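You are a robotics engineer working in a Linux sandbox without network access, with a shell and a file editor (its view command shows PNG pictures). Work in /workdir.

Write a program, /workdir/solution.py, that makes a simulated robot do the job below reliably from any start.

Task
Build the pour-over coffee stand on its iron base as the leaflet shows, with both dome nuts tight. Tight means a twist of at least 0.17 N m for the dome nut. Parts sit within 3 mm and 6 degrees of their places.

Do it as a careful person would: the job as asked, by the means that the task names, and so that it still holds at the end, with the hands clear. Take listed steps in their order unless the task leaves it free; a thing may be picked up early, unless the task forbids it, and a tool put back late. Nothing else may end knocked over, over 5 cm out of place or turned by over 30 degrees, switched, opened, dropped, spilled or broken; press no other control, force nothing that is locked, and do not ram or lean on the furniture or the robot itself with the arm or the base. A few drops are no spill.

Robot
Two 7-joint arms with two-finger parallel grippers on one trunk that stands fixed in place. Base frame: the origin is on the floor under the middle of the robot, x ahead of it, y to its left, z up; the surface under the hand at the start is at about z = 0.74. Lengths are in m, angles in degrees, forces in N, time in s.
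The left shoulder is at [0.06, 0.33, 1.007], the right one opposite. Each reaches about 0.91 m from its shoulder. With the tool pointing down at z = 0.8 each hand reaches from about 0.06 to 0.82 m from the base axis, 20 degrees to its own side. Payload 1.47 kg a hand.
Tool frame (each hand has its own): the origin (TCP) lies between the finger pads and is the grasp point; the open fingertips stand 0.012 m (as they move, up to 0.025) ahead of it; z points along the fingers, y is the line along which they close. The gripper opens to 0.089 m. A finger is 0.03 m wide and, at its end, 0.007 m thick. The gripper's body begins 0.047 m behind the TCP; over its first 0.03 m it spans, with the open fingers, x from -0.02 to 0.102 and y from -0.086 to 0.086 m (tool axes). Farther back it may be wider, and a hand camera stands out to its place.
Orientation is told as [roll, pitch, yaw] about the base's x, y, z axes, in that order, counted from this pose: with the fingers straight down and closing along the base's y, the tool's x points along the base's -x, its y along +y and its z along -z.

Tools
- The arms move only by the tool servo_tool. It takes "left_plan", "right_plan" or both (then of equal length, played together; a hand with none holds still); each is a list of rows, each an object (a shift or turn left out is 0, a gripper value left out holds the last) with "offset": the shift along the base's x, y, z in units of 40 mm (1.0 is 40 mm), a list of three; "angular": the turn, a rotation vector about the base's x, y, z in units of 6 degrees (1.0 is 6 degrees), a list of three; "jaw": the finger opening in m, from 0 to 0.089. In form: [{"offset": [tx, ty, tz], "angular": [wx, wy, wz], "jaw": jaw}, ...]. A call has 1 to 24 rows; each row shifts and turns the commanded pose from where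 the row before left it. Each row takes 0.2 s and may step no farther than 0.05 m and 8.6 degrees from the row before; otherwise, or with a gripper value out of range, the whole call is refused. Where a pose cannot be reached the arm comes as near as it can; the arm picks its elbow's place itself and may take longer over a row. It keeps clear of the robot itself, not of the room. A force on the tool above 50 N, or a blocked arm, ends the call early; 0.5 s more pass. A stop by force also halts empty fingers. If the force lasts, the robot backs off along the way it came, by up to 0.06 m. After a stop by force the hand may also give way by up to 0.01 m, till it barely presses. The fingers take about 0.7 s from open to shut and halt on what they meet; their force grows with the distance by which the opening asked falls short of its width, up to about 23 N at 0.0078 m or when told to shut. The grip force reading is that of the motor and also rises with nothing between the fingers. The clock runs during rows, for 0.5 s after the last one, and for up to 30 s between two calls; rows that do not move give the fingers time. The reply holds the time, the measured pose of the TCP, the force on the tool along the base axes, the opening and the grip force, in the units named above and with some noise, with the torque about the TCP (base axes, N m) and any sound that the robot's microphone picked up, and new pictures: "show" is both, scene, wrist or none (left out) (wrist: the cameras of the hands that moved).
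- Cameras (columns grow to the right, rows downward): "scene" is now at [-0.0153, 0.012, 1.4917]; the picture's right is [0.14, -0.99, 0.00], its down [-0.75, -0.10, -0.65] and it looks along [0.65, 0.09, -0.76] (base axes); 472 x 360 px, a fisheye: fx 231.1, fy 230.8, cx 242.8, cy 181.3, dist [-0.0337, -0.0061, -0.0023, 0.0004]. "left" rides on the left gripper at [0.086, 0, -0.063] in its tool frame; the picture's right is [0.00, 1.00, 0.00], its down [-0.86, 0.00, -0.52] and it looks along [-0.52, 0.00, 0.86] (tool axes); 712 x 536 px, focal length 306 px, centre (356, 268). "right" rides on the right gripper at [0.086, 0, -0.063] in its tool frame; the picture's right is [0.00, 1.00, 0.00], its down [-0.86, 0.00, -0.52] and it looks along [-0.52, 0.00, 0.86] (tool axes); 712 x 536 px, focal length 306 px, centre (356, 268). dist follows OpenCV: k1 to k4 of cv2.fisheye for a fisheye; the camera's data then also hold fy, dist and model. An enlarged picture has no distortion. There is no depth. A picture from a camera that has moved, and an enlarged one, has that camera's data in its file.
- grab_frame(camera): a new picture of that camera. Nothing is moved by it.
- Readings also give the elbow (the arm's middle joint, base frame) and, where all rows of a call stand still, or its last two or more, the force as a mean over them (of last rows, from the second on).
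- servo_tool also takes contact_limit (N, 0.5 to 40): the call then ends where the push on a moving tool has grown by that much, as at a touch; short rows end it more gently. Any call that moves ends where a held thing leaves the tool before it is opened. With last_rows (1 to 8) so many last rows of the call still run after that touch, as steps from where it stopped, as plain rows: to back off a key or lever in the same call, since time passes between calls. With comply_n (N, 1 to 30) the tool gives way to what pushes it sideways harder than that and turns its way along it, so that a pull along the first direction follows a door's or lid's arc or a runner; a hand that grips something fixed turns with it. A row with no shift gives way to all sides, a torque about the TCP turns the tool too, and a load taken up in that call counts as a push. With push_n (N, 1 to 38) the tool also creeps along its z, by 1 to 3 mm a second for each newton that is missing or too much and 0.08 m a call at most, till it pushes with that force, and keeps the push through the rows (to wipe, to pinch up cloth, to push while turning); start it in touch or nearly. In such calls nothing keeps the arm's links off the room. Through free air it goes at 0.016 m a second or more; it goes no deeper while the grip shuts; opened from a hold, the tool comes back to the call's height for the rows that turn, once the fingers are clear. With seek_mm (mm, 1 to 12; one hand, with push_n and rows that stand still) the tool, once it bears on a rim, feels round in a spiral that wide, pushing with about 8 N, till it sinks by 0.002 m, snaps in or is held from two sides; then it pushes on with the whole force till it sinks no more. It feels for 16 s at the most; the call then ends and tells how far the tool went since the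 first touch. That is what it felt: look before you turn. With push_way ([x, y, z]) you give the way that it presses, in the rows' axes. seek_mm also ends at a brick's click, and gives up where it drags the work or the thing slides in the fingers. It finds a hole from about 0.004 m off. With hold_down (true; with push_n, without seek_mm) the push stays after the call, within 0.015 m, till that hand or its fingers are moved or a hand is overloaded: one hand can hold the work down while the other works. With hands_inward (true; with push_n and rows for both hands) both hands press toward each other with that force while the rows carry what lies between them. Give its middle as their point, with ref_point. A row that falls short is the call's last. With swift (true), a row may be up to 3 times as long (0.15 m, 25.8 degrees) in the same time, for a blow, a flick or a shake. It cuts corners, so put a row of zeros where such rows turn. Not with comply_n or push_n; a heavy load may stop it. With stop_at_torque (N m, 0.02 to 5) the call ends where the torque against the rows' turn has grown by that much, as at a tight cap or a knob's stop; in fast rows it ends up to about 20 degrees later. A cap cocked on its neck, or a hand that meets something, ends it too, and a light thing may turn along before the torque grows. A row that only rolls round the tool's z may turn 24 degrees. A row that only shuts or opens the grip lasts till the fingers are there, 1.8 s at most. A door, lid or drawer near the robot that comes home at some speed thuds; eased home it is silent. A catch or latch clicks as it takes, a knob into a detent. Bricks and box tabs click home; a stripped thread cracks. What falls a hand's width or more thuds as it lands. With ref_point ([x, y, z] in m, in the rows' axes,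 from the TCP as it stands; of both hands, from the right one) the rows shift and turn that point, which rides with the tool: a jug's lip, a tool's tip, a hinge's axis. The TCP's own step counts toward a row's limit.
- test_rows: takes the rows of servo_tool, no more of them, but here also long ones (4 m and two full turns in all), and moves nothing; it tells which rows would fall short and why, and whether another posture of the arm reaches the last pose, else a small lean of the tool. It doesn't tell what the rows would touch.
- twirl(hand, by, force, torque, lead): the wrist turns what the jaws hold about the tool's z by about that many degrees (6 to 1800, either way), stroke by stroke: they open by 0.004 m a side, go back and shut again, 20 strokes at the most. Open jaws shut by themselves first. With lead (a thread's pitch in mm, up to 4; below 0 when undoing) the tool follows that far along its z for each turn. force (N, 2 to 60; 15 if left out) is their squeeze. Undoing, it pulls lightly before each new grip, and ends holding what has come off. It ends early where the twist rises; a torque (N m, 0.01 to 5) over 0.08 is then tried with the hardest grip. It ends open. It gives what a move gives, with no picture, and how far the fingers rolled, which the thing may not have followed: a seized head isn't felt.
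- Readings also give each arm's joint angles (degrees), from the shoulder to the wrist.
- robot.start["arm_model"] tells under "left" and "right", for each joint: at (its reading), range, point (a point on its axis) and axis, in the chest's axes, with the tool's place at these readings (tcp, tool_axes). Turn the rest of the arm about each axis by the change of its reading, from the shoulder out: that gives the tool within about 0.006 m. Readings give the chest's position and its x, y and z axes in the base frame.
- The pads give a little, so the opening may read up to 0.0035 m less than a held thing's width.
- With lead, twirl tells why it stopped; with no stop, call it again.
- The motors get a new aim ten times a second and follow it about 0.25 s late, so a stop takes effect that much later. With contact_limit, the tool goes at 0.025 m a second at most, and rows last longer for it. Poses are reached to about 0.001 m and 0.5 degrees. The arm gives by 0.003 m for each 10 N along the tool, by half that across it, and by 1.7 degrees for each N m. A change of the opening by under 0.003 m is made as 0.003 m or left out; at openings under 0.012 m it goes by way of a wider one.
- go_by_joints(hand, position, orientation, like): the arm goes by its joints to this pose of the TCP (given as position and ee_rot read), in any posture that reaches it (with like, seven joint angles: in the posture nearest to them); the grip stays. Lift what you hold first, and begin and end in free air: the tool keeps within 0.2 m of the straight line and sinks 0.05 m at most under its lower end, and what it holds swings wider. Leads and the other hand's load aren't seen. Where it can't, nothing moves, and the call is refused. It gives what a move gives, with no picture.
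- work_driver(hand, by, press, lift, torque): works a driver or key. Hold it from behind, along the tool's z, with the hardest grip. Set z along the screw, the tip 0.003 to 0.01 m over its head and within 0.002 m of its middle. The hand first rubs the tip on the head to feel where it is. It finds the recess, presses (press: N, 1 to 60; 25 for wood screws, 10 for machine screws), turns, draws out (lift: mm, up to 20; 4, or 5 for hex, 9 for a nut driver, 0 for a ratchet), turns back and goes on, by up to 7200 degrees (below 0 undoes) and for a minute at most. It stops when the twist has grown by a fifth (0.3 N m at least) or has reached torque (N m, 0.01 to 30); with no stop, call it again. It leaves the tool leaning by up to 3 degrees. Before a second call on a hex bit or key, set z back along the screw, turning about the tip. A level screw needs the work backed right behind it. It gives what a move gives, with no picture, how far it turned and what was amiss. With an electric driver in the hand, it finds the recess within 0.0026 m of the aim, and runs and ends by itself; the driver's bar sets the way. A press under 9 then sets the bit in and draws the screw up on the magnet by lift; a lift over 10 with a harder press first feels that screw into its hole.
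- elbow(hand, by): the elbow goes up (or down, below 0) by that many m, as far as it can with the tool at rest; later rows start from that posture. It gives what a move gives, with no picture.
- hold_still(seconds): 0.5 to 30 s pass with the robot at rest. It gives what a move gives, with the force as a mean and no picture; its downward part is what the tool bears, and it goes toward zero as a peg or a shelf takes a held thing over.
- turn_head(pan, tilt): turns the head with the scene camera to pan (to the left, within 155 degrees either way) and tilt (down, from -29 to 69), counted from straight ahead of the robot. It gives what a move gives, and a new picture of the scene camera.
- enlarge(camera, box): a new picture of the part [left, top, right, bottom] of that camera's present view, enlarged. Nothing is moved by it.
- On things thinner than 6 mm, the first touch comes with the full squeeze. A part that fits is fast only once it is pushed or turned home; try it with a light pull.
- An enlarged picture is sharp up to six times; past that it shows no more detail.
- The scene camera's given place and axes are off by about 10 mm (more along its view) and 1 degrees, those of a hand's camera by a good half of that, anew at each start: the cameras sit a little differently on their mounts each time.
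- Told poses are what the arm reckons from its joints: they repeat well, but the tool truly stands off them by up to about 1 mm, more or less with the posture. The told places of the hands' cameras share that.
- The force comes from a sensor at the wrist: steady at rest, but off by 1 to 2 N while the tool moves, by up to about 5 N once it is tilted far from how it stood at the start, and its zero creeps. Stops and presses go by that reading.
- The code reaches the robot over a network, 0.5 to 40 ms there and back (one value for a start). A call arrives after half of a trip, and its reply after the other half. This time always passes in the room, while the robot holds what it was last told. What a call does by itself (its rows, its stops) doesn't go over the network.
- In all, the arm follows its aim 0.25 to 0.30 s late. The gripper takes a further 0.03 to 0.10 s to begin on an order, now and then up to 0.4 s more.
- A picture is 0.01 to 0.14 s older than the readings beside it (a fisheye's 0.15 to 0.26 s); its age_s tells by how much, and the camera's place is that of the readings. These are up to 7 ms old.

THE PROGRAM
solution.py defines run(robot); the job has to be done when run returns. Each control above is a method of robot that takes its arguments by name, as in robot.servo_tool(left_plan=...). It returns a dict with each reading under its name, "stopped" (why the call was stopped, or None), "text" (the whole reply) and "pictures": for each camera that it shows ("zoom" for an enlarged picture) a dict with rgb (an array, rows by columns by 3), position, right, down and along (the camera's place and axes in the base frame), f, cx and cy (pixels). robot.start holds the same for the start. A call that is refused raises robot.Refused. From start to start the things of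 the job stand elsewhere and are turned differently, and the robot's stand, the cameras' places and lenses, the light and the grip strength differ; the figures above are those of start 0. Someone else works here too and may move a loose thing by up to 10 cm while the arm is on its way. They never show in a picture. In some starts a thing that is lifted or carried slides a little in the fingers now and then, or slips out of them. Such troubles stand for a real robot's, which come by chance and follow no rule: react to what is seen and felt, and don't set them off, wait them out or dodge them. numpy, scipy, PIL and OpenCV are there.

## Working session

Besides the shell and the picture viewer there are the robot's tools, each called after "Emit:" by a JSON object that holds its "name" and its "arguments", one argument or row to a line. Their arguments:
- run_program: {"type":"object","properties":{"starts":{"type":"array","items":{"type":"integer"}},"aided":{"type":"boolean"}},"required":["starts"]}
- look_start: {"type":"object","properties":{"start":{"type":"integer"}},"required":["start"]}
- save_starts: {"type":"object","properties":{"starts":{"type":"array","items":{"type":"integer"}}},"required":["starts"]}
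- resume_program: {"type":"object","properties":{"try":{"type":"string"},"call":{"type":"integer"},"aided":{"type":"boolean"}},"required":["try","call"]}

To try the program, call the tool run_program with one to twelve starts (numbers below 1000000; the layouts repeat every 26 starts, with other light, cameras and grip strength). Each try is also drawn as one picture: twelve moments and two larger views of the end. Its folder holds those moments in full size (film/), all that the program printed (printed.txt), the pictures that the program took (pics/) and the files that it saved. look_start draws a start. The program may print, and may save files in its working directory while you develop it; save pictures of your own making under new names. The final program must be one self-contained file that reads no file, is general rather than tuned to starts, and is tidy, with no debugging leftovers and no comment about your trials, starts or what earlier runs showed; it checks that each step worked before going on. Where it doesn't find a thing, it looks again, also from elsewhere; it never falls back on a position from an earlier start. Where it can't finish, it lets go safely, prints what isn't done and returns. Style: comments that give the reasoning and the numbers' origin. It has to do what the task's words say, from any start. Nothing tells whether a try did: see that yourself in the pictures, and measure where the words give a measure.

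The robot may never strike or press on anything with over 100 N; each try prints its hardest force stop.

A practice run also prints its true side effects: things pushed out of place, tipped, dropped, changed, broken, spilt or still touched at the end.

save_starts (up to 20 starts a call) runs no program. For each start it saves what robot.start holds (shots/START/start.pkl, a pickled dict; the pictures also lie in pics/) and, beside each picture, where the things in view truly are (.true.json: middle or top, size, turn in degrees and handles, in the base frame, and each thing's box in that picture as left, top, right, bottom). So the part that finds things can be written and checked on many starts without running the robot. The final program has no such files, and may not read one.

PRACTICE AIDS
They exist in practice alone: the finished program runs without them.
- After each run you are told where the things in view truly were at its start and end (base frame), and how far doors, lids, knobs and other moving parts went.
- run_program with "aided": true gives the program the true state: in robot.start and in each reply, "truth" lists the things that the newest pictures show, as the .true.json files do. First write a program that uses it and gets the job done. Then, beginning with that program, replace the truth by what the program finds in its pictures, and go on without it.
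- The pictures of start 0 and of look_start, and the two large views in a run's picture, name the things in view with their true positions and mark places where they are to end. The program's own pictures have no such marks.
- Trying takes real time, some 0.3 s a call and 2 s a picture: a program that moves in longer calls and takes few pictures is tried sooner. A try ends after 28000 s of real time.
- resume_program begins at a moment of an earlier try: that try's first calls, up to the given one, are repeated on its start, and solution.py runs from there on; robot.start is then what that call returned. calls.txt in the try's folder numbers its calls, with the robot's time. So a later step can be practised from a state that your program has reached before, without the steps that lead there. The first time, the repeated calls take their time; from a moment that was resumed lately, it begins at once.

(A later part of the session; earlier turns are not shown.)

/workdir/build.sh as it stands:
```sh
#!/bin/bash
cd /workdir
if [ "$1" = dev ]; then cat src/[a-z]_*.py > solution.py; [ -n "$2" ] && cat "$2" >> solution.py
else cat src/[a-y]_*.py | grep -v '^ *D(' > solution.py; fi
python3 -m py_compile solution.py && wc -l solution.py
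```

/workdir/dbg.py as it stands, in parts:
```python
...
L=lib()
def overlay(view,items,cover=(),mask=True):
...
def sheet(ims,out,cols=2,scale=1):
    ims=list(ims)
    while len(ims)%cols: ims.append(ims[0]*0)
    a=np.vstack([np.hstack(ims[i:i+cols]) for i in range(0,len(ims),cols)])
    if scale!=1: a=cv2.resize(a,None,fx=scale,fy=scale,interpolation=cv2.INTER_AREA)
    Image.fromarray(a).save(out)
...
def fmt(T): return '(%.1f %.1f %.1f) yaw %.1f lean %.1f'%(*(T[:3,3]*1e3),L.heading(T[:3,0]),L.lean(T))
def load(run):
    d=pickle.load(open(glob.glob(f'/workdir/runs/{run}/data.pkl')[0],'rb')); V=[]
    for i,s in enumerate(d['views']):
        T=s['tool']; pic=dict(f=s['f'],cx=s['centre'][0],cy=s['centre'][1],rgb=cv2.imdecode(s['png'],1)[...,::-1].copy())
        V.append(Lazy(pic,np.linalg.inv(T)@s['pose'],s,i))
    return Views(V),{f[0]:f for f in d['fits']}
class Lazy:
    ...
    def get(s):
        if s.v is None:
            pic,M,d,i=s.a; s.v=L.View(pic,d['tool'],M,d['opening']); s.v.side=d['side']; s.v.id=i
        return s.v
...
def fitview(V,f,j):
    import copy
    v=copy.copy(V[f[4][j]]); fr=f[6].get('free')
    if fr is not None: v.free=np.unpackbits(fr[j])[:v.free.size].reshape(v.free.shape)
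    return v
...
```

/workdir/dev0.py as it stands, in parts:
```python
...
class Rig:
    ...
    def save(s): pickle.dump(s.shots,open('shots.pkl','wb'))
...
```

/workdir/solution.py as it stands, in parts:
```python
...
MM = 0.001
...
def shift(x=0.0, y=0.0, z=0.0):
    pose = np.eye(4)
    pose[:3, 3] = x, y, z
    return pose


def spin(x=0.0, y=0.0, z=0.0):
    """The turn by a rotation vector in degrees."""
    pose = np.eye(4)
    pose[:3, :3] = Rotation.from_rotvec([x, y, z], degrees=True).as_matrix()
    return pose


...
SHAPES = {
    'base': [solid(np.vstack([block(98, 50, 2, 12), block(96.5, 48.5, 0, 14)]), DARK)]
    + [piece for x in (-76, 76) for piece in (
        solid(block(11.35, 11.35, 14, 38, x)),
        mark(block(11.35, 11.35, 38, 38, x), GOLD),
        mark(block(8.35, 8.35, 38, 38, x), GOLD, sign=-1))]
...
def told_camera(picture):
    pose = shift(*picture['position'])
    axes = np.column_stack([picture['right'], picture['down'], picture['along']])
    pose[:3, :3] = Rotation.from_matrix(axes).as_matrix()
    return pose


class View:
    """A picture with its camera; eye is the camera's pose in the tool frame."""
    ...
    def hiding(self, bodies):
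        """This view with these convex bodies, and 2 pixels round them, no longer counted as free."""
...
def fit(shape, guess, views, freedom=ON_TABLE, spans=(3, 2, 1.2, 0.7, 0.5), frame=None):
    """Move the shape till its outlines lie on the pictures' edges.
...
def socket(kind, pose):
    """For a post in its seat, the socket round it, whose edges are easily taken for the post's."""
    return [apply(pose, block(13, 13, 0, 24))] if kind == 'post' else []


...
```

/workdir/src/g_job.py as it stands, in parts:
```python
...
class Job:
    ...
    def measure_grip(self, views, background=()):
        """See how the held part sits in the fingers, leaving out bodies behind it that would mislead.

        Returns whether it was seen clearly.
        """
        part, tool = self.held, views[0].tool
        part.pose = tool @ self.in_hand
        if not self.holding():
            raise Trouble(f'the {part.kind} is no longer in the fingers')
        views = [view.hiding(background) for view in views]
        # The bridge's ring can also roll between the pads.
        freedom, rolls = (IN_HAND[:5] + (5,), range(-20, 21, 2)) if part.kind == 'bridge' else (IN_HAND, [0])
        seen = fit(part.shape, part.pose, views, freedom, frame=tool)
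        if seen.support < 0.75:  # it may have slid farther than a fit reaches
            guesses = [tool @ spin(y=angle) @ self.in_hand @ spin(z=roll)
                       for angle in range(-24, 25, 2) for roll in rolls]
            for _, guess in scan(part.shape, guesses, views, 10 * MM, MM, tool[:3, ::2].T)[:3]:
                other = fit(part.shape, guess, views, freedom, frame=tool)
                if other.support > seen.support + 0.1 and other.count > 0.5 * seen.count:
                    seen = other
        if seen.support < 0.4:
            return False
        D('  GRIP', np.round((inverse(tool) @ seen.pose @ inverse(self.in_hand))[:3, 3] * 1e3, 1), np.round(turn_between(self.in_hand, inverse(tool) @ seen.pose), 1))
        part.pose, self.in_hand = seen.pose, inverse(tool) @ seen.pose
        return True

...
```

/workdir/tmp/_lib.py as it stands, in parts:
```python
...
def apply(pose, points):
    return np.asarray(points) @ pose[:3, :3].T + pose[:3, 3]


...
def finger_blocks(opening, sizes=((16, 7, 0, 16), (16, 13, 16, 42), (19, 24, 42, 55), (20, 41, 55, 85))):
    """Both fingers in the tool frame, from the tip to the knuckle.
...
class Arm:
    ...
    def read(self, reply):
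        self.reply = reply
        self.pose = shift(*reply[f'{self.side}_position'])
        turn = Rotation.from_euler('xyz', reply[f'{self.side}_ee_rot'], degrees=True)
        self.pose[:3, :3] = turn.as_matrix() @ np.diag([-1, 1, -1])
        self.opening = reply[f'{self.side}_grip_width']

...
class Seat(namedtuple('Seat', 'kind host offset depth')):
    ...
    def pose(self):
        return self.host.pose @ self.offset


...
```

View /workdir/tmp/a.png

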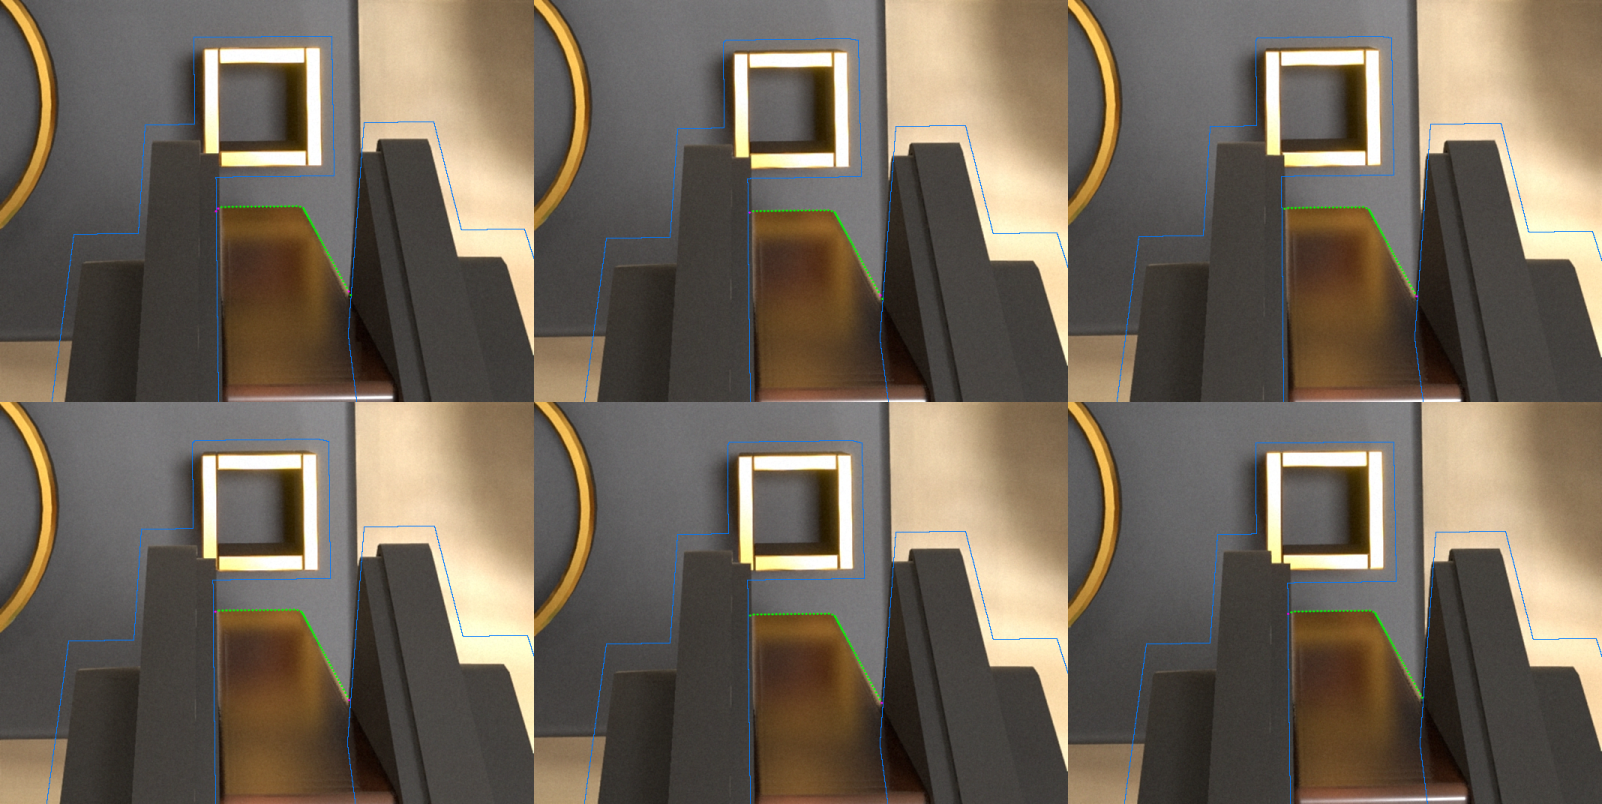

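```bash
cd /workdir && cat > tmp/o2.py <<'E'
import sys; sys.path.insert(0,'/workdir')
from dbg import *
import os
L.D=lambda *a:None; L._fmt=fmt
V,F=load('046_start84567')
st=pickle.load(open('runs/046_start84567/data.pkl','rb'))['states'][0]
a=st['arms'][0]; told=np.array(a['told_eye']); eye=np.array(a['eye'])
f=F[23]; v=V[18]
in0=np.linalg.inv(v.tool)@f[3]; in1=np.linalg.inv(v.tool)@f[7]
print('in0',np.round(in0[:3,3]*1e3,2),np.round(in0[1,:3],4),'in1',np.round(in1[:3,3]*1e3,2),np.round(in1[1,:3],4))
base=F[24][7]
d='runs/045_start84567/pics/'
def view(n,op=0.0161,eye=eye):
    j=json.load(open(d+n+'.json')); j['rgb']=np.array(Image.open(d+n+'.png').convert('RGB'))
    tool=L.told_camera(j)@np.linalg.inv(told)
    return L.View(j,tool,eye,op)
for n,i in (('057_left',14),('059_left',15),('065_left',17),('072_left',18)):
    print(n,np.round(view(n).tool[:3,3]*1e3,1),fmt(view(n).tool),'replay',fmt(V[i].tool))
seat=base@L.shift(-L.SOCKET_X,0,L.PLATE_TOP)
vs=[view(n) for n in ('072_left','073_zoom')]; tool=vs[0].tool
hv=[x.hiding(L.socket('post',seat)) for x in vs]
for dy in (-2,-1.5,-1,-.5,0,.5,1,1.5,2):
    seen=L.fit(L.SHAPES['post'],tool@L.shift(y=dy*1e-3)@in0,hv,L.IN_HAND,frame=tool)
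    new=np.linalg.inv(tool)@seen.pose
    print(dy,'sup %.2f n %d'%(seen.support,seen.count),fmt(seen.pose))
for r in (-1.5,-1,-.5,.5,1,1.5):
    seen=L.fit(L.SHAPES['post'],tool@L.spin(x=r)@in0,hv,L.IN_HAND,frame=tool)
    print('roll',r,'sup %.2f n %d'%(seen.support,seen.count),fmt(seen.pose))
E
python3 tmp/o2.py; sed -n 876,1000p solution.py
```

```text
in0 [-57.12  -0.18  81.3 ] [-6.e-04 -1.e+00  0.e+00] in1 [-5.619e+01  8.000e-02  8.034e+01] [-6.e-04 -1.e+00 -9.e-04]
057_left [ 760.2   90.2 1019.7] (760.2 90.2 1019.7) yaw -1.7 lean 145.0 replay (760.1 90.8 1019.9) yaw -1.3 lean 144.9
059_left [760.3  90.5 923.9] (760.3 90.5 923.9) yaw -1.7 lean 144.8 replay (759.9 90.2 924.5) yaw -1.7 lean 145.0
065_left [775.4  90.1 846.5] (775.4 90.1 846.5) yaw -0.6 lean 144.8 replay (775.0 89.4 846.6) yaw -0.6 lean 144.9
072_left [651.8 -85.4 890.5] (651.8 -85.4 890.5) yaw 9.1 lean 144.7 replay (651.4 -87.2 890.9) yaw 9.1 lean 144.9
-2 sup 0.90 n 110 (652.0 -84.3 798.5) yaw 9.2 lean 0.9
-1.5 sup 0.95 n 110 (651.8 -84.6 796.5) yaw 9.2 lean 0.5
-1 sup 0.99 n 111 (651.6 -84.9 794.8) yaw 9.2 lean 0.3
-0.5 sup 0.98 n 110 (651.4 -85.0 793.5) yaw 9.2 lean 0.1
0 sup 0.97 n 109 (651.3 -85.2 792.1) yaw 9.2 lean 0.2
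0.5 sup 0.90 n 165 (650.5 -86.2 784.9) yaw 9.3 lean 1.2
1 sup 0.89 n 166 (650.5 -86.2 784.8) yaw 9.2 lean 1.2
1.5 sup 0.87 n 165 (650.4 -86.2 784.4) yaw 9.2 lean 1.3
2 sup 0.87 n 167 (650.4 -86.2 784.1) yaw 9.2 lean 1.3
roll -1.5 sup 0.85 n 156 (650.5 -86.7 784.9) yaw 8.4 lean 1.3
roll -1 sup 0.89 n 156 (650.5 -86.6 784.3) yaw 8.6 lean 1.3
roll -0.5 sup 0.88 n 156 (650.5 -86.5 784.5) yaw 8.9 lean 1.3
roll 0.5 sup 0.96 n 108 (651.2 -85.1 791.9) yaw 9.5 lean 0.3
roll 1 sup 0.93 n 105 (651.3 -84.8 792.3) yaw 9.8 lean 0.5
roll 1.5 sup 0.71 n 101 (651.4 -83.4 795.5) yaw 10.1 lean 1.3
# If something is not found, the hands look again from places that are shifted by this much.
NUDGES = ((0, 0, 0), (-0.07, 0.06, 0.04), (-0.12, -0.04, 0.02))


def station(arm, place, nudge=NUDGES[0]):
    x, y, z = np.add(place[:3], nudge)
    return hand(x, arm.sign * y, z, arm.sign * place[3], place[4])


def refine_mount(arm, views):
    """Shift the camera's place so that the finger pads appear where they are."""
    shape = [solid(corners, DARK) for corners in finger_blocks(arm.opening, ((14.3, 1.5, 1.2, 38),))]
    shape += [solid(corners) for corners in finger_blocks(arm.opening + 3 * MM, ((18, 30, -1, 90),))]
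    offsets = []
    for view in views:
        bare = copy.copy(view)
        bare.free = np.ones_like(view.free)
        seen = fit(shape, view.tool, [bare], (2, 2, 2, 0.01, 0.01, 0.01), spans=(2, 1.2, 0.8))
        if seen.support > 0.5:
            offsets.append(view.pose[:3, :3].T @ (view.tool - seen.pose)[:3, 3])
    if len(offsets) >= 3:
        arm.eye = arm.eye @ shift(*np.median(offsets, axis=0))


def survey(arm, nudge):
    """Look the table over, and calibrate the hand's camera from the pictures."""
    views = []
    for place in SURVEY:
        arm.swing(station(arm, place, nudge))
        arm.settle()
        views.append(arm.look())
    arm.swing(station(arm, PARK))
    correction = calibrate(views)
    if correction is None:
        raise Trouble(f'the {arm.side} camera shows too little to be calibrated')
    arm.eye = arm.eye @ correction
    for view in views:
        view.mount(arm.eye)
    refine_mount(arm, views)
    for view in views:
        view.mount(arm.eye)
    return views


# ---------------------------------------------------------------- choosing grips and ways

def tips_at(height, width, yaw=0, tilt=0):
    """The tool pose that has the fingertips at this height (mm) when they shut on this width."""
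    return hand(0, 0, height * MM, yaw, tilt) @ shift(z=-tip_ahead(width * MM))


def sidelong(height, width, tilt, past):
    """A tool pose for a lying part, whose pads get only so far (mm) past its axis, short of the table."""
    corner = 16 * abs(math.cos(math.radians(tilt)))  # a finger's half width
    return shift(np.sign(tilt) * (past - corner) * MM) @ tips_at(height, width, tilt=tilt)


def tiptoe(height, width, yaw, tilt, past=9):
    """A tilted tool pose that has the pads' lower corners at this height, and the tips so far past the middle (mm)."""
    corner = 16 * abs(math.sin(math.radians(tilt)))
    return spin(z=yaw) @ shift(np.sign(tilt) * past * MM) @ tips_at(height + corner, width, tilt=tilt)


@dataclasses.dataclass(eq=False)
class Grip:
    tool: np.ndarray  # the tool's pose in the part's frame
    opening: float    # to come with
    width: float      # that is held
    flaw: float       # how much room it is worth to avoid this grip
    makeshift: bool   # serves only to move the part to a free spot


def grips(tools, opening, width, flaw=0):
    """Grips that can seat a part, the preferred one first; sizes in mm."""
    return [Grip(tool, opening * MM, width * MM, (flaw + rank / 2) * MM, False) for rank, tool in enumerate(tools)]


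def makeshifts(tools, opening, width, flaw=1):
    return [Grip(tool, opening * MM, width * MM, flaw * MM, True) for tool in tools]


# Frames on the cones' rims, with z up along the wall and y out through it.
DRIPPER_RIM = shift(0, 43 * MM, 66 * MM) @ spin(x=-20)
FILTER_RIM = shift(0, 44.5 * MM, 64.8 * MM) @ spin(x=-21)
# A part that lies is stood up by a grip at about 45 degrees to its axis, so that the hand is never
# level. Where that cannot be reached, a grip square to its axis lays it down elsewhere first.
GRIPS = {
    # Tilted by 35 degrees, the camera looks straight down past the post into the socket.
    'post': grips([hand(0, 0, 100 * MM, tilt=35)], 40, 16)
    + makeshifts([sidelong(height, 16, tilt, 5) for height in (35, 60, 85)
                  for tilt in (-45, -60, 65, 90, -90, 115, -115)], 30, 16)
    # Beside its faces, the pads roll a lying post into line as they shut.
    + makeshifts([spin(z=roll) @ sidelong(height, 16, tilt, 2) for height in (35, 60, 85)
                  for tilt in (90, -90) for roll in (18, -18)], 30, 16, flaw=3),
    # The tilt keeps the knuckles clear of the posts, between which the beaker goes.
    'beaker': grips([hand(0, 0, 75 * MM, tilt=tilt) for tilt in (15, 35, 45)], 82, 60)
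    + makeshifts([hand(0, 0, 75 * MM, tilt=tilt) for tilt in (-45, -55, 60)]
                 + [sidelong(46, 60, tilt, 18) for tilt in (90, -90)], 82, 60),
    # Across the ring, with the tips 4 mm under it. Off its rest, they stay 3 mm over the underside,
    # and close to the stand there is only room to pinch the ring's wall or, less firmly, its edge.
    'bridge': grips([tips_at(-4, 70, yaw, tilt) for yaw in (0, 20, -20) for tilt in (0, 12)], 84, 70)
    + grips([tips_at(3, 70, yaw) for yaw in (0, 20, -20, 42, -42)], 84, 70, flaw=5)
    + makeshifts([tiptoe(1.5, 70, yaw, tilt) for yaw in (25, -25, 50, -50) for tilt in (25, -25)], 80, 70, flaw=7)
    + makeshifts([spin(z=turn) @ shift(y=28 * MM) @ tips_at(3, 14, yaw)
                  for turn in (0, 30, -30) for yaw in (0, 180)], 26, 14, flaw=3),
    # In line with the tool, to be twirled; the tips stay 2.5 mm over the table and the bridge.
    'nut': grips([tips_at(2.5, 24)], 40, 24)
    + makeshifts([tips_at(6, 24, tilt=tilt) for tilt in (-15, 15)]
                 + [sidelong(6, 24, tilt, 10.5) for tilt in (55, 90, -90, 125)], 40, 24),
    # Both cones are wider than the jaws, so their walls are pinched. At 132 degrees, a dripper that
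    # stands on its rim can be laid on its side with the camera clear of the table.
    'dripper': grips([DRIPPER_RIM @ tips_at(-22, 0, yaw) for yaw in (0, 180)], 28, 4)
    + makeshifts([sidelong(21, 70, tilt, 14) for tilt in (90, -90, 115, -115, 132)], 89, 69),
    # The pinch is as deep as keeps the outer finger 2 mm off the dripper's rim. The mesh is too
    # slippery for a grip across the cone, so a filter that lies with its mouth away from the robot
    # is pinched aslant, from above.
    'filter': grips([FILTER_RIM @ tips_at(-12, 0, yaw) for yaw in (0, 180)], 24, 4)
    + makeshifts([FILTER_RIM @ tiptoe(-11, 0, yaw, tilt, 17) for yaw in (0, 180) for tilt in (62, -62)], 20, 4),
}
AMPLE = 10 * MM  # more room or reach than this makes a grip no better
BACK = shift(z=-25 * MM)  # the fingers come and go along their own line for this far
LIFT = shift(z=32 * MM)  # takes a post out of its 24 mm deep holder


def clearance(poses, points, things):
```

```bash
cd /workdir && cat >> tmp/o2.py <<'E'
ims=[]
for dy in (0,.5):
    seen=L.fit(L.SHAPES['post'],tool@L.shift(y=dy*1e-3)@in0,hv,L.IN_HAND,frame=tool)
    w=overlay(hv[0],[('post',seen.pose)])
    ims+= [cv2.resize(w[270:470,230:496],(712,536),interpolation=cv2.INTER_CUBIC),overlay(hv[1],[('post',seen.pose)])]
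sheet(ims,'tmp/a.png',2,1)
E
python3 tmp/o2.py >/dev/null; ls runs/*/data.pkl | wc -l; ls runs/*/data.pkl | cut -d/ -f2 | tr '\n' ' '
```

```text
100
006_start11 006_start3 006_start4 006_start5 006_start6 006_start7 006_start9 007_start3 008_start3 009_start3 010_start3 010_start4 011_start4 012_start0 012_start1 012_start2 012_start5 013_start0 014_start0 014_start10 014_start3 014_start7 014_start9 015_start7 016_start7 017_start0 017_start12 017_start3 017_start4 018_start1 018_start11 018_start4 018_start5 018_start6 018_start8 019_start2 019_start3 019_start7 019_start9 020_start1 020_start11 020_start4 020_start5 020_start6 020_start8 021_start26 021_start28 021_start29 021_start33 021_start35 021_start36 021_start38 022_start0 022_start1 023_start1 024_start1 026_start1 026_start5 027_start1 027_start10 027_start2 027_start6 028_start6 029_start1 029_start10 029_start2 029_start5 030_start1 030_start10 030_start2 031_start1 031_start10 031_start2 032_start10 032_start2 032_start6 033_start10 033_start2 033_start5 033_start6 034_start1 034_start3 034_start4 035_start10 035_start2 035_start5 035_start6 036_start0 036_start11 036_start5 036_start7 039_start1040 040_start1040 040_start20 040_start24 040_start5 041_start1040 041_start11 041_start20 046_start84567 
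```

View /workdir/tmp/a.png

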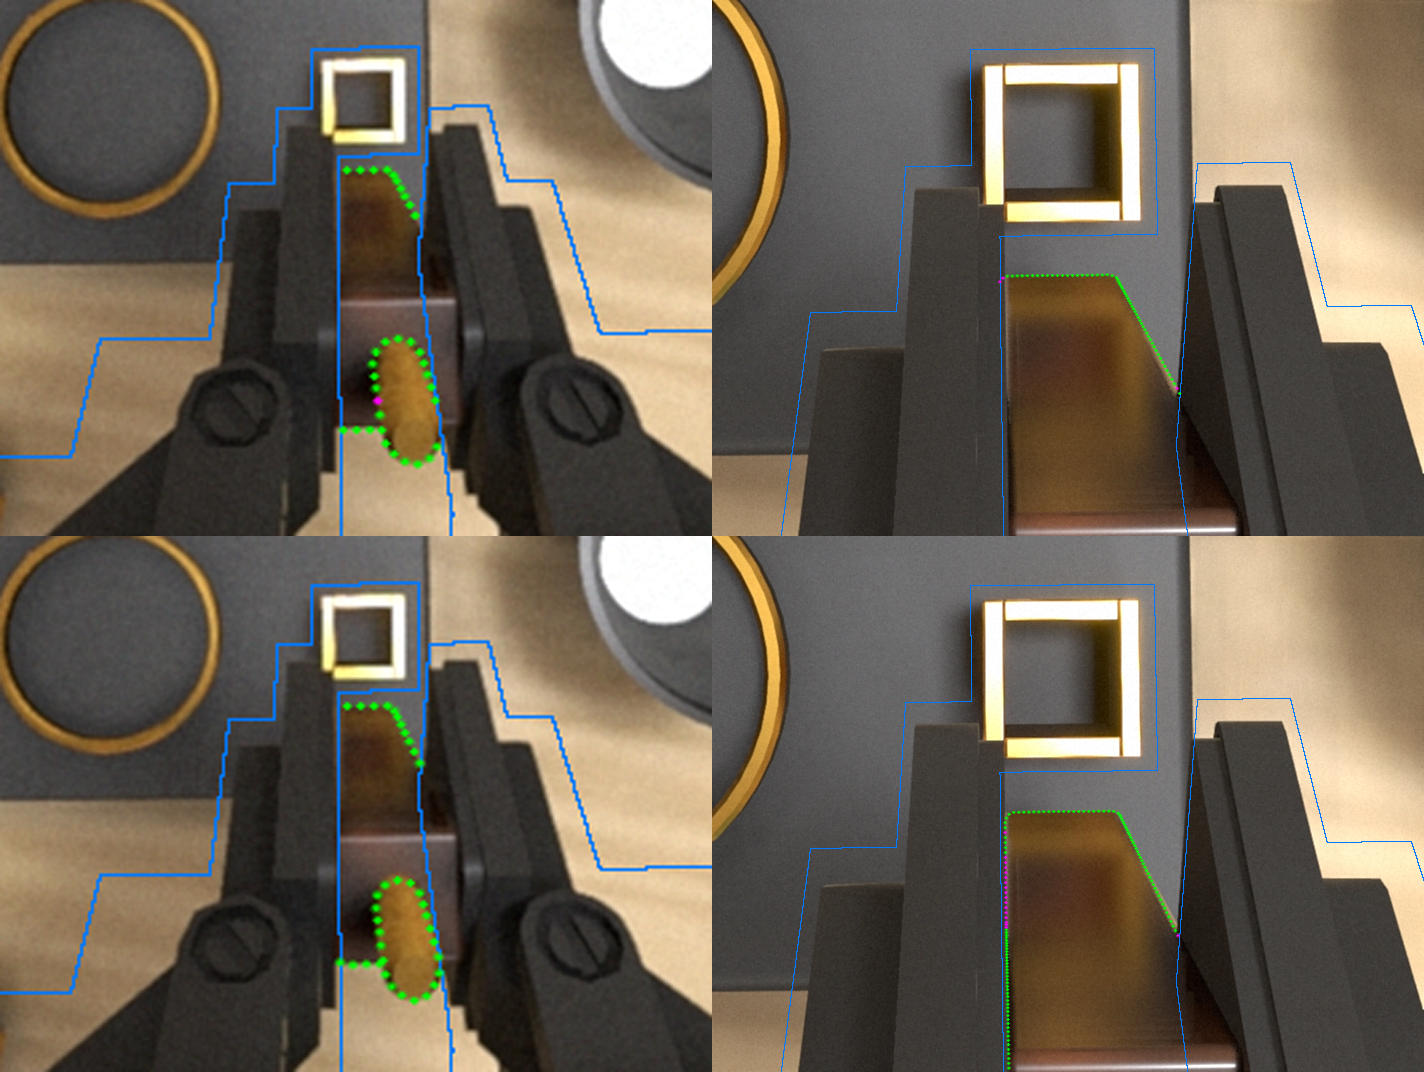

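```bash
cd /workdir && cat > tmp/o3.py <<'E'
import sys; sys.path.insert(0,'/workdir')
from dbg import *
import collections
L.D=lambda *a:None; L._fmt=fmt
runs=[r.split('/')[1] for r in sorted(glob.glob('runs/*/data.pkl')) if int(r.split('/')[1][:3])>=19]
M=(0,0.5,0.8,1.2)
res=collections.defaultdict(list)
for run in runs:
    try: V,F=load(run)
    except Exception as e: continue
    last=None
    for n,f in F.items():
        if f[6].get('frame') is None or f[1]=='?' or f[6].get('free') is None: continue
        if f[4]==last: continue
        last=f[4]
        kind=f[1]; vs=[fitview(V,f,j) for j in range(len(f[4]))]; tool=vs[0].tool
        if kind=='post' and len(vs)<2: continue
        row=[]
        for m in M:
            hv=[v.hiding([L.apply(v.tool,b) for b in L.finger_blocks(v.opening-2e-3*m)]) for v in vs] if m else vs
            P=[]
            for dy in ((0,-.5,.5) if kind in('post','nut') else (0,)):
                s=L.fit(L.SHAPES[kind],tool@L.shift(y=dy*1e-3)@np.linalg.inv(tool)@f[3],hv,*f[5],frame=tool)
                P.append(np.r_[s.pose[:3,3]*1e3,s.support,s.count])
            row.append(P)
        res[kind].append((run,n,np.array(row)))
pickle.dump(dict(res),open('tmp/o3.pkl','wb'))
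E
time python3 tmp/o3.py; cat > tmp/o4.py <<'E'
import pickle,numpy as np
res=pickle.load(open('/workdir/tmp/o3.pkl','rb')); np.set_printoptions(precision=2,suppress=True,linewidth=160)
for k,R in res.items():
    A=np.array([r[2] for r in R]); good=A[:,0,0,3]>0.75; A=A[good]
    print(k,len(R),good.sum())
    for i,m in enumerate((0,.5,.8,1.2)):
        d=A[:,i,0,:3]-A[:,0,0,:3]; xy=np.hypot(d[:,0],d[:,1])
        sp=np.ptp(A[:,i,:,2],axis=1)
        print('  m',m,'dxy p50/95/max',np.percentile(xy,(50,95,100)),'dz',np.percentile(abs(d[:,2]),(50,95,100)),'z spread',np.percentile(sp,(50,95,100)),'sup',np.percentile(A[:,i,0,3],(0,5,50)),'n',np.percentile(A[:,i,0,4],(0,50)))
E
python3 tmp/o4.py
```

```text
post 81 81
  m 0 dxy p50/95/max [0. 0. 0.] dz [0. 0. 0.] z spread [0.32 1.67 9.51] sup [0.89 0.93 0.97] n [107. 148.]
  m 0.5 dxy p50/95/max [0.02 0.23 0.45] dz [0.2  1.22 2.83] z spread [0.35 2.62 4.87] sup [0.89 0.93 0.97] n [ 99. 136.]
  m 0.8 dxy p50/95/max [0.02 0.34 0.43] dz [0.18 2.1  2.87] z spread [0.48 2.8  4.51] sup [0.85 0.92 0.98] n [ 89. 126.]
  m 1.2 dxy p50/95/max [0.04 0.37 0.76] dz [0.33 2.2  4.43] z spread [0.63 3.17 4.29] sup [0.89 0.92 0.98] n [ 77. 115.]
beaker 47 43
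  m 0 dxy p50/95/max [0. 0. 0.] dz [0. 0. 0.] z spread [0. 0. 0.] sup [0.77 0.81 0.88] n [196. 261.]
  m 0.5 dxy p50/95/max [0.02 0.05 0.07] dz [0.01 0.03 0.04] z spread [0. 0. 0.] sup [0.77 0.81 0.89] n [195. 252.]
  m 0.8 dxy p50/95/max [0.02 0.06 0.07] dz [0.01 0.03 0.05] z spread [0. 0. 0.] sup [0.76 0.81 0.9 ] n [193. 250.]
  m 1.2 dxy p50/95/max [0.02 0.03 0.07] dz [0.01 0.05 0.05] z spread [0. 0. 0.] sup [0.78 0.8  0.9 ] n [192. 245.]
bridge 51 43
  m 0 dxy p50/95/max [0. 0. 0.] dz [0. 0. 0.] z spread [0. 0. 0.] sup [0.78 0.96 0.99] n [128. 146.]
  m 0.5 dxy p50/95/max [0.01 0.05 0.39] dz [0.01 0.07 0.12] z spread [0. 0. 0.] sup [0.8  0.93 0.99] n [126. 145.]
  m 0.8 dxy p50/95/max [0.02 0.05 0.09] dz [0.02 0.06 0.12] z spread [0. 0. 0.] sup [0.8  0.95 0.99] n [127. 143.]
  m 1.2 dxy p50/95/max [0.01 0.04 0.04] dz [0.01 0.05 0.08] z spread [0. 0. 0.] sup [0.79 0.95 0.99] n [125. 142.]
nut 175 154
  m 0 dxy p50/95/max [0. 0. 0.] dz [0. 0. 0.] z spread [0.11 0.81 3.49] sup [0.75 0.79 0.95] n [22. 86.]
  m 0.5 dxy p50/95/max [0.04 0.19 0.41] dz [0.02 0.21 1.59] z spread [0.09 0.71 3.76] sup [0.62 0.79 0.95] n [20.  78.5]
  m 0.8 dxy p50/95/max [0.04 0.22 1.05] dz [0.02 0.29 1.28] z spread [0.11 0.82 4.  ] sup [0.65 0.8  0.95] n [19. 75.]
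  m 1.2 dxy p50/95/max [0.05 0.23 0.7 ] dz [0.02 0.19 1.03] z spread [0.11 0.72 2.58] sup [0.75 0.8  0.96] n [18.  71.5]
dripper 36 15
  m 0 dxy p50/95/max [0. 0. 0.] dz [0. 0. 0.] z spread [0. 0. 0.] sup [0.75 0.75 0.79] n [236. 254.]
  m 0.5 dxy p50/95/max [0.07 0.35 0.57] dz [0.02 0.17 0.28] z spread [0. 0. 0.] sup [0.76 0.76 0.8 ] n [232. 249.]
  m 0.8 dxy p50/95/max [0.16 0.62 0.9 ] dz [0.06 0.27 0.41] z spread [0. 0. 0.] sup [0.74 0.75 0.81] n [227. 244.]
  m 1.2 dxy p50/95/max [0.17 0.53 0.78] dz [0.07 0.24 0.37] z spread [0. 0. 0.] sup [0.75 0.75 0.82] n [222. 237.]
filter 246 224
  m 0 dxy p50/95/max [0. 0. 0.] dz [0. 0. 0.] z spread [0. 0. 0.] sup [0.75 0.79 0.95] n [152. 202.]
  m 0.5 dxy p50/95/max [0.13 0.4  0.96] dz [0.07 0.21 0.81] z spread [0. 0. 0.] sup [0.75 0.79 0.95] n [152. 197.]
  m 0.8 dxy p50/95/max [0.17 0.46 0.97] dz [0.09 0.24 0.8 ] z spread [0. 0. 0.] sup [0.75 0.79 0.95] n [152.  194.5]
  m 1.2 dxy p50/95/max [0.2  0.54 0.99] dz [0.11 0.29 0.83] z spread [0. 0. 0.] sup [0.75 0.79 0.95] n [152. 193.]
real	1m5.388s
user	0m59.423s
sys	0m2.445s
```

```bash
cd /workdir && cat > tmp/o5.py <<'E'
import sys; sys.path.insert(0,'/workdir')
from dbg import *
import re
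np.set_printoptions(precision=2,suppress=True,linewidth=180)
L.D=lambda *a:None; L._fmt=fmt
res=pickle.load(open('tmp/o3.pkl','rb'))['post']
cases=[]
for run,n,_ in res:
    lines=open(f'runs/{run}/log.txt').read().split('\n')
    i=next(i for i,l in enumerate(lines) if l.startswith(f'  fit#{n} '))
    rest=lines[i+1:i+30]
    if 'put/' not in lines[i] or any('measure_grip post' in l for l in rest[:2]): continue
    left=next((l for l in rest if l.startswith('  left')),None)
    if not left: continue
    w=left.split()
    if w[1:3]==['True','True'] and float(w[3])<7: cases.append((run,n,float(w[3])))
    else: print('miss',run,n,left)
print(len(cases))
variants={'now':(0,L.IN_HAND,False),'m.5':(.5,L.IN_HAND,False),'m.5 c':(.5,L.IN_HAND,True),'m0 c':(0,L.IN_HAND,True),
 'm.5 s5':(.5,(5,.7,5,.4,10,.4),False),'m.5 s3':(.5,(3,.7,3,.4,10,.4),False),'m.5 s3 c':(.5,(3,.7,3,.4,10,.4),True),'m0 s3':(0,(3,.7,3,.4,10,.4),False),'m.5 s2':(.5,(2,.7,2,.4,10,.4),False)}
out={k:[] for k in variants}; cur=None
for run,n,x in cases:
    if run!=cur: V,F=load(run); cur=run
    f=F[n]; vs=[fitview(V,f,j) for j in range(2)]; tool=vs[0].tool
    for k,(m,fr,c) in variants.items():
        hv=[v.hiding([L.apply(v.tool,b) for b in L.finger_blocks(v.opening-2e-3*m)]) for v in vs] if m else vs
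        row=[]
        for dy in (0,-.5,.5):
            g=L.shift(y=dy*1e-3)@np.linalg.inv(tool)@f[3]
            if c: g=L.shift(y=-L.apply(g,[0,0,.1])[1])@g
            s=L.fit(L.SHAPES['post'],tool@g,hv,fr,frame=tool)
            row.append(x+(s.pose-f[7])[2,3]*1e3)
        out[k].append(row)
for k,a in out.items():
    a=np.array(a); print('%-9s'%k,'sd0 %.2f'%a[:,0].std(),'sd %.2f'%a.std(),'pct',np.percentile(a,(0,2,10,50,90,98,100)))
E
time python3 tmp/o5.py
```

```text
miss 019_start7 13   left True True 24.32 [0.77 1.03]
miss 033_start5 13   left True True 23.41 [0.07 1.56]
miss 035_start10 13   left True True 24.28 [1.8  2.19]
miss 036_start0 26   left True True 21.75 [1.28 0.6 ]
75
now       sd0 0.98 sd 1.19 pct [-5.53 -1.5  -0.98  0.14  1.48  3.3   4.49]
m.5       sd0 1.19 sd 1.23 pct [-4.93 -1.21 -0.82  0.45  1.97  3.49  5.05]
m.5 c     sd0 1.08 sd 1.08 pct [-1.24 -0.95 -0.66  0.49  1.86  3.41  5.27]
m0 c      sd0 0.98 sd 0.98 pct [-1.44 -1.15 -0.96  0.21  1.42  1.94  5.01]
m.5 s5    sd0 0.93 sd 1.00 pct [-2.83 -0.96 -0.61  0.56  1.75  2.75  4.99]
m.5 s3    sd0 0.89 sd 0.90 pct [-1.3  -0.89 -0.34  0.65  1.87  2.41  5.02]
m.5 s3 c  sd0 0.90 sd 0.90 pct [-1.23 -0.93 -0.3   0.74  1.9   2.24  5.08]
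m0 s3     sd0 0.87 sd 0.91 pct [-2.54 -1.1  -0.53  0.44  1.68  2.18  4.83]
m.5 s2    sd0 0.99 sd 0.98 pct [-1.52 -0.78 -0.18  0.61  1.91  3.8   5.01]
real	0m38.879s
user	0m36.848s
sys	0m1.715s
```

```bash
cd /workdir && python3 - <<'E'
s=open('tmp/o5.py').read()
a=s.index("variants="); b=s.index("out={")
s=s[:a]+"""S=lambda k:(k,.7,k,.4,10,.4)
variants={'now':(0,S(10),False),'m.5 c':(.5,S(10),True),'m.5 s5 c':(.5,S(5),True),'m.5 s3':(.5,S(3),False),'m.5 s5':(.5,S(5),False),'m.5 c y.3':(.5,(10,.3,10,.4,10,.4),True)}
"""+s[b:]
s=s.replace("for dy in (0,-.5,.5):","for dy,dz in ((0,0),(-.5,0),(.5,0),(0,4),(0,-4)):").replace("@np.linalg.inv(tool)@f[3]\n","@np.linalg.inv(tool)@f[3]@L.shift(z=dz*1e-3)\n")
s=s.replace("'sd %.2f'%a.std(),'pct',np.percentile(a,(0,2,10,50,90,98,100)))","'dy',np.percentile(a[:,:3],(0,2,50,98,100)),'slide',np.percentile(a[:,3:],(0,2,10,50,90,98,100)))")
s+="""
V,F=load('046_start84567')
st=pickle.load(open('runs/046_start84567/data.pkl','rb'))['states'][0]
a=st['arms'][0]; told=np.array(a['told_eye']); eye=np.array(a['eye'])
f=F[23]; in0=np.linalg.inv(V[18].tool)@f[3]; seat=F[24][7]@L.shift(-L.SOCKET_X,0,L.PLATE_TOP)
def view(n,d='runs/045_start84567/pics/'):
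    j=json.load(open(d+n+'.json')); j['rgb']=np.array(Image.open(d+n+'.png').convert('RGB'))
    return L.View(j,L.told_camera(j)@np.linalg.inv(told),eye,0.0161).hiding(L.socket('post',seat))
vs=[view(n) for n in ('072_left','073_zoom')]; tool=vs[0].tool
for k,(m,fr,c) in variants.items():
    hv=[v.hiding([L.apply(v.tool,b) for b in L.finger_blocks(v.opening-2e-3*m)]) for v in vs] if m else vs
    row=[]
    for dy in (-1,-.5,0,.5,1,1.5):
        g=L.shift(y=dy*1e-3)@in0
        if c: g=L.shift(y=-L.apply(g,[0,0,.1])[1])@g
        row.append(L.fit(L.SHAPES['post'],tool@g,hv,fr,frame=tool).pose[2,3]*1e3)
    print('84567 %-9s'%k,np.array(row))
"""
open('tmp/o6.py','w').write(s)
E
python3 tmp/o6.py | tail -13
```

```text
75
now       sd0 0.98 dy [-5.53 -1.5   0.14  3.3   4.49] slide [-5.48 -1.52 -1.03  0.16  1.54  3.13  4.37]
m.5 c     sd0 1.08 dy [-1.24 -0.95  0.49  3.41  5.27] slide [-1.57 -1.2  -0.8   0.6   1.79  2.81  5.14]
m.5 s5 c  sd0 0.95 dy [-1.08 -0.91  0.64  2.95  5.24] slide [-2.05 -1.65 -1.19  0.56  2.33  3.63  5.97]
m.5 s3    sd0 0.89 dy [-1.3  -0.89  0.65  2.41  5.02] slide [-3.35 -2.43 -2.03  1.12  3.21  4.38  6.89]
m.5 s5    sd0 0.93 dy [-2.83 -0.96  0.56  2.75  4.99] slide [-3.69 -1.75 -1.22  0.55  2.34  3.55  5.82]
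m.5 c y.3 sd0 1.05 dy [-1.11 -1.08  0.73  3.18  5.1 ] slide [-1.33 -1.19 -0.6   0.6   1.86  2.83  5.15]
84567 now       [794.85 793.49 792.1  784.88 784.76 784.41]
84567 m.5 c     [791.73 791.73 791.73 791.73 791.73 791.73]
84567 m.5 s5 c  [791.67 791.67 791.67 791.67 791.67 791.67]
84567 m.5 s3    [792.84 792.25 791.66 791.08 790.53 789.9 ]
84567 m.5 s5    [793.93 792.95 791.95 790.83 789.88 788.94]
84567 m.5 c y.3 [791.68 791.68 791.68 791.68 791.68 791.68]
```

```bash
cd /workdir && python3 - <<'E'
p='src/g_job.py'; s=open(p).read()
old="""        part, tool = self.held, views[0].tool
        part.pose = tool @ self.in_hand
"""
new="""        part, tool = self.held, views[0].tool
        if part.kind == 'post':
            # The pads' edges are easily taken for its sides, so 0.5 mm more is left out along them.
            # With one side hidden, its depth follows only from the fact that the pads centre it.
            background = [*background, *(apply(tool, b) for b in finger_blocks(self.arm.opening - MM))]
            foot, axis = self.in_hand[:3, 3], self.in_hand[:3, 2]
            self.in_hand = shift(y=((foot @ axis) * axis - foot)[1]) @ self.in_hand
        part.pose = tool @ self.in_hand
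"""
assert s.count(old)==1; open(p,'w').write(s.replace(old,new))
E
./build.sh && diff final_v4.py solution.py; cp solution.py final_v5.py
awk '{print}' runs/045_start95678/calls.txt | sed -n 245,275p | tr '\n' ';'; ls runs/045_start95678/pics | grep -v json | tail -48 | tr '\n' ' '
```

```text
1623 solution.py
1267a1268,1273
>         if part.kind == 'post':
>             # The pads' edges are easily taken for its sides, so 0.5 mm more is left out along them.
>             # With one side hidden, its depth follows only from the fact that the pads centre it.
>             background = [*background, *(apply(tool, b) for b in finger_blocks(self.arm.opening - MM))]
>             foot, axis = self.in_hand[:3, 3], self.in_hand[:3, 2]
>             self.in_hand = shift(y=((foot @ axis) * axis - foot)[1]) @ self.in_hand
245 655.8 s grab_frame;246 658.0 s servo_tool;247 658.0 s grab_frame;248 658.1 s enlarge;249 658.9 s servo_tool;250 660.5 s servo_tool;251 662.3 s servo_tool;252 662.3 s grab_frame;253 663.6 s servo_tool;254 665.7 s servo_tool;255 669.9 s go_by_joints;256 671.2 s servo_tool;257 671.3 s grab_frame;258 673.8 s go_by_joints;259 674.8 s servo_tool;260 674.8 s grab_frame;261 677.1 s go_by_joints;262 678.1 s servo_tool;263 678.2 s grab_frame;264 679.7 s go_by_joints;265 680.7 s servo_tool;266 680.7 s grab_frame;267 682.5 s go_by_joints;268 683.4 s servo_tool;269 683.5 s grab_frame;270 685.1 s go_by_joints;271 686.1 s servo_tool;272 686.1 s grab_frame;273 688.6 s go_by_joints;274 692.2 s go_by_joints;275 693.2 s servo_tool;206_right.png 207_zoom.png 211_right.png 218_right.png 219_zoom.png 240_right.png 241_zoom.png 245_left.png 247_left.png 248_zoom.png 253_left.png 259_left.png 260_zoom.png 281_left.png 282_zoom.png 285_left.png 287_left.png 288_zoom.png 292_left.png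 297_left.png 300_left.png 304_left.png 307_left.png 310_left.png 313_left.png 317_right.png 320_right.png 323_right.png 326_right.png 329_right.png 332_right.png 336_right.png 337_zoom.png 341_right.png 347_right.png 357_right.png 358_zoom.png 362_right.png 363_zoom.png 366_right.png 368_right.png 369_zoom.png 373_right.png 379_right.png 391_right.png 392_zoom.png 395_right.png 396_zoom.png 
```

```bash
cd /workdir && python3 - <<'E'
from PIL import Image
d='runs/045_start95678/pics/'
n=['285_left','287_left','292_left']
im=Image.new('RGB',(3*460,346))
for i,k in enumerate(n): im.paste(Image.open(d+k+'.png').convert('RGB').resize((460,346)),(i*460,0))
im.save('/tmp/m.png')
E
for k in 285 287 292; do cut -c1-45 runs/045_start95678/pics/${k}_left.json; echo; done
```

```text
{"position": [0.6386, -0.1224, 1.08], "right"

{"position": [0.6382, -0.1218, 0.9098], "righ

{"position": [0.6366, -0.1305, 0.8669], "righ
```

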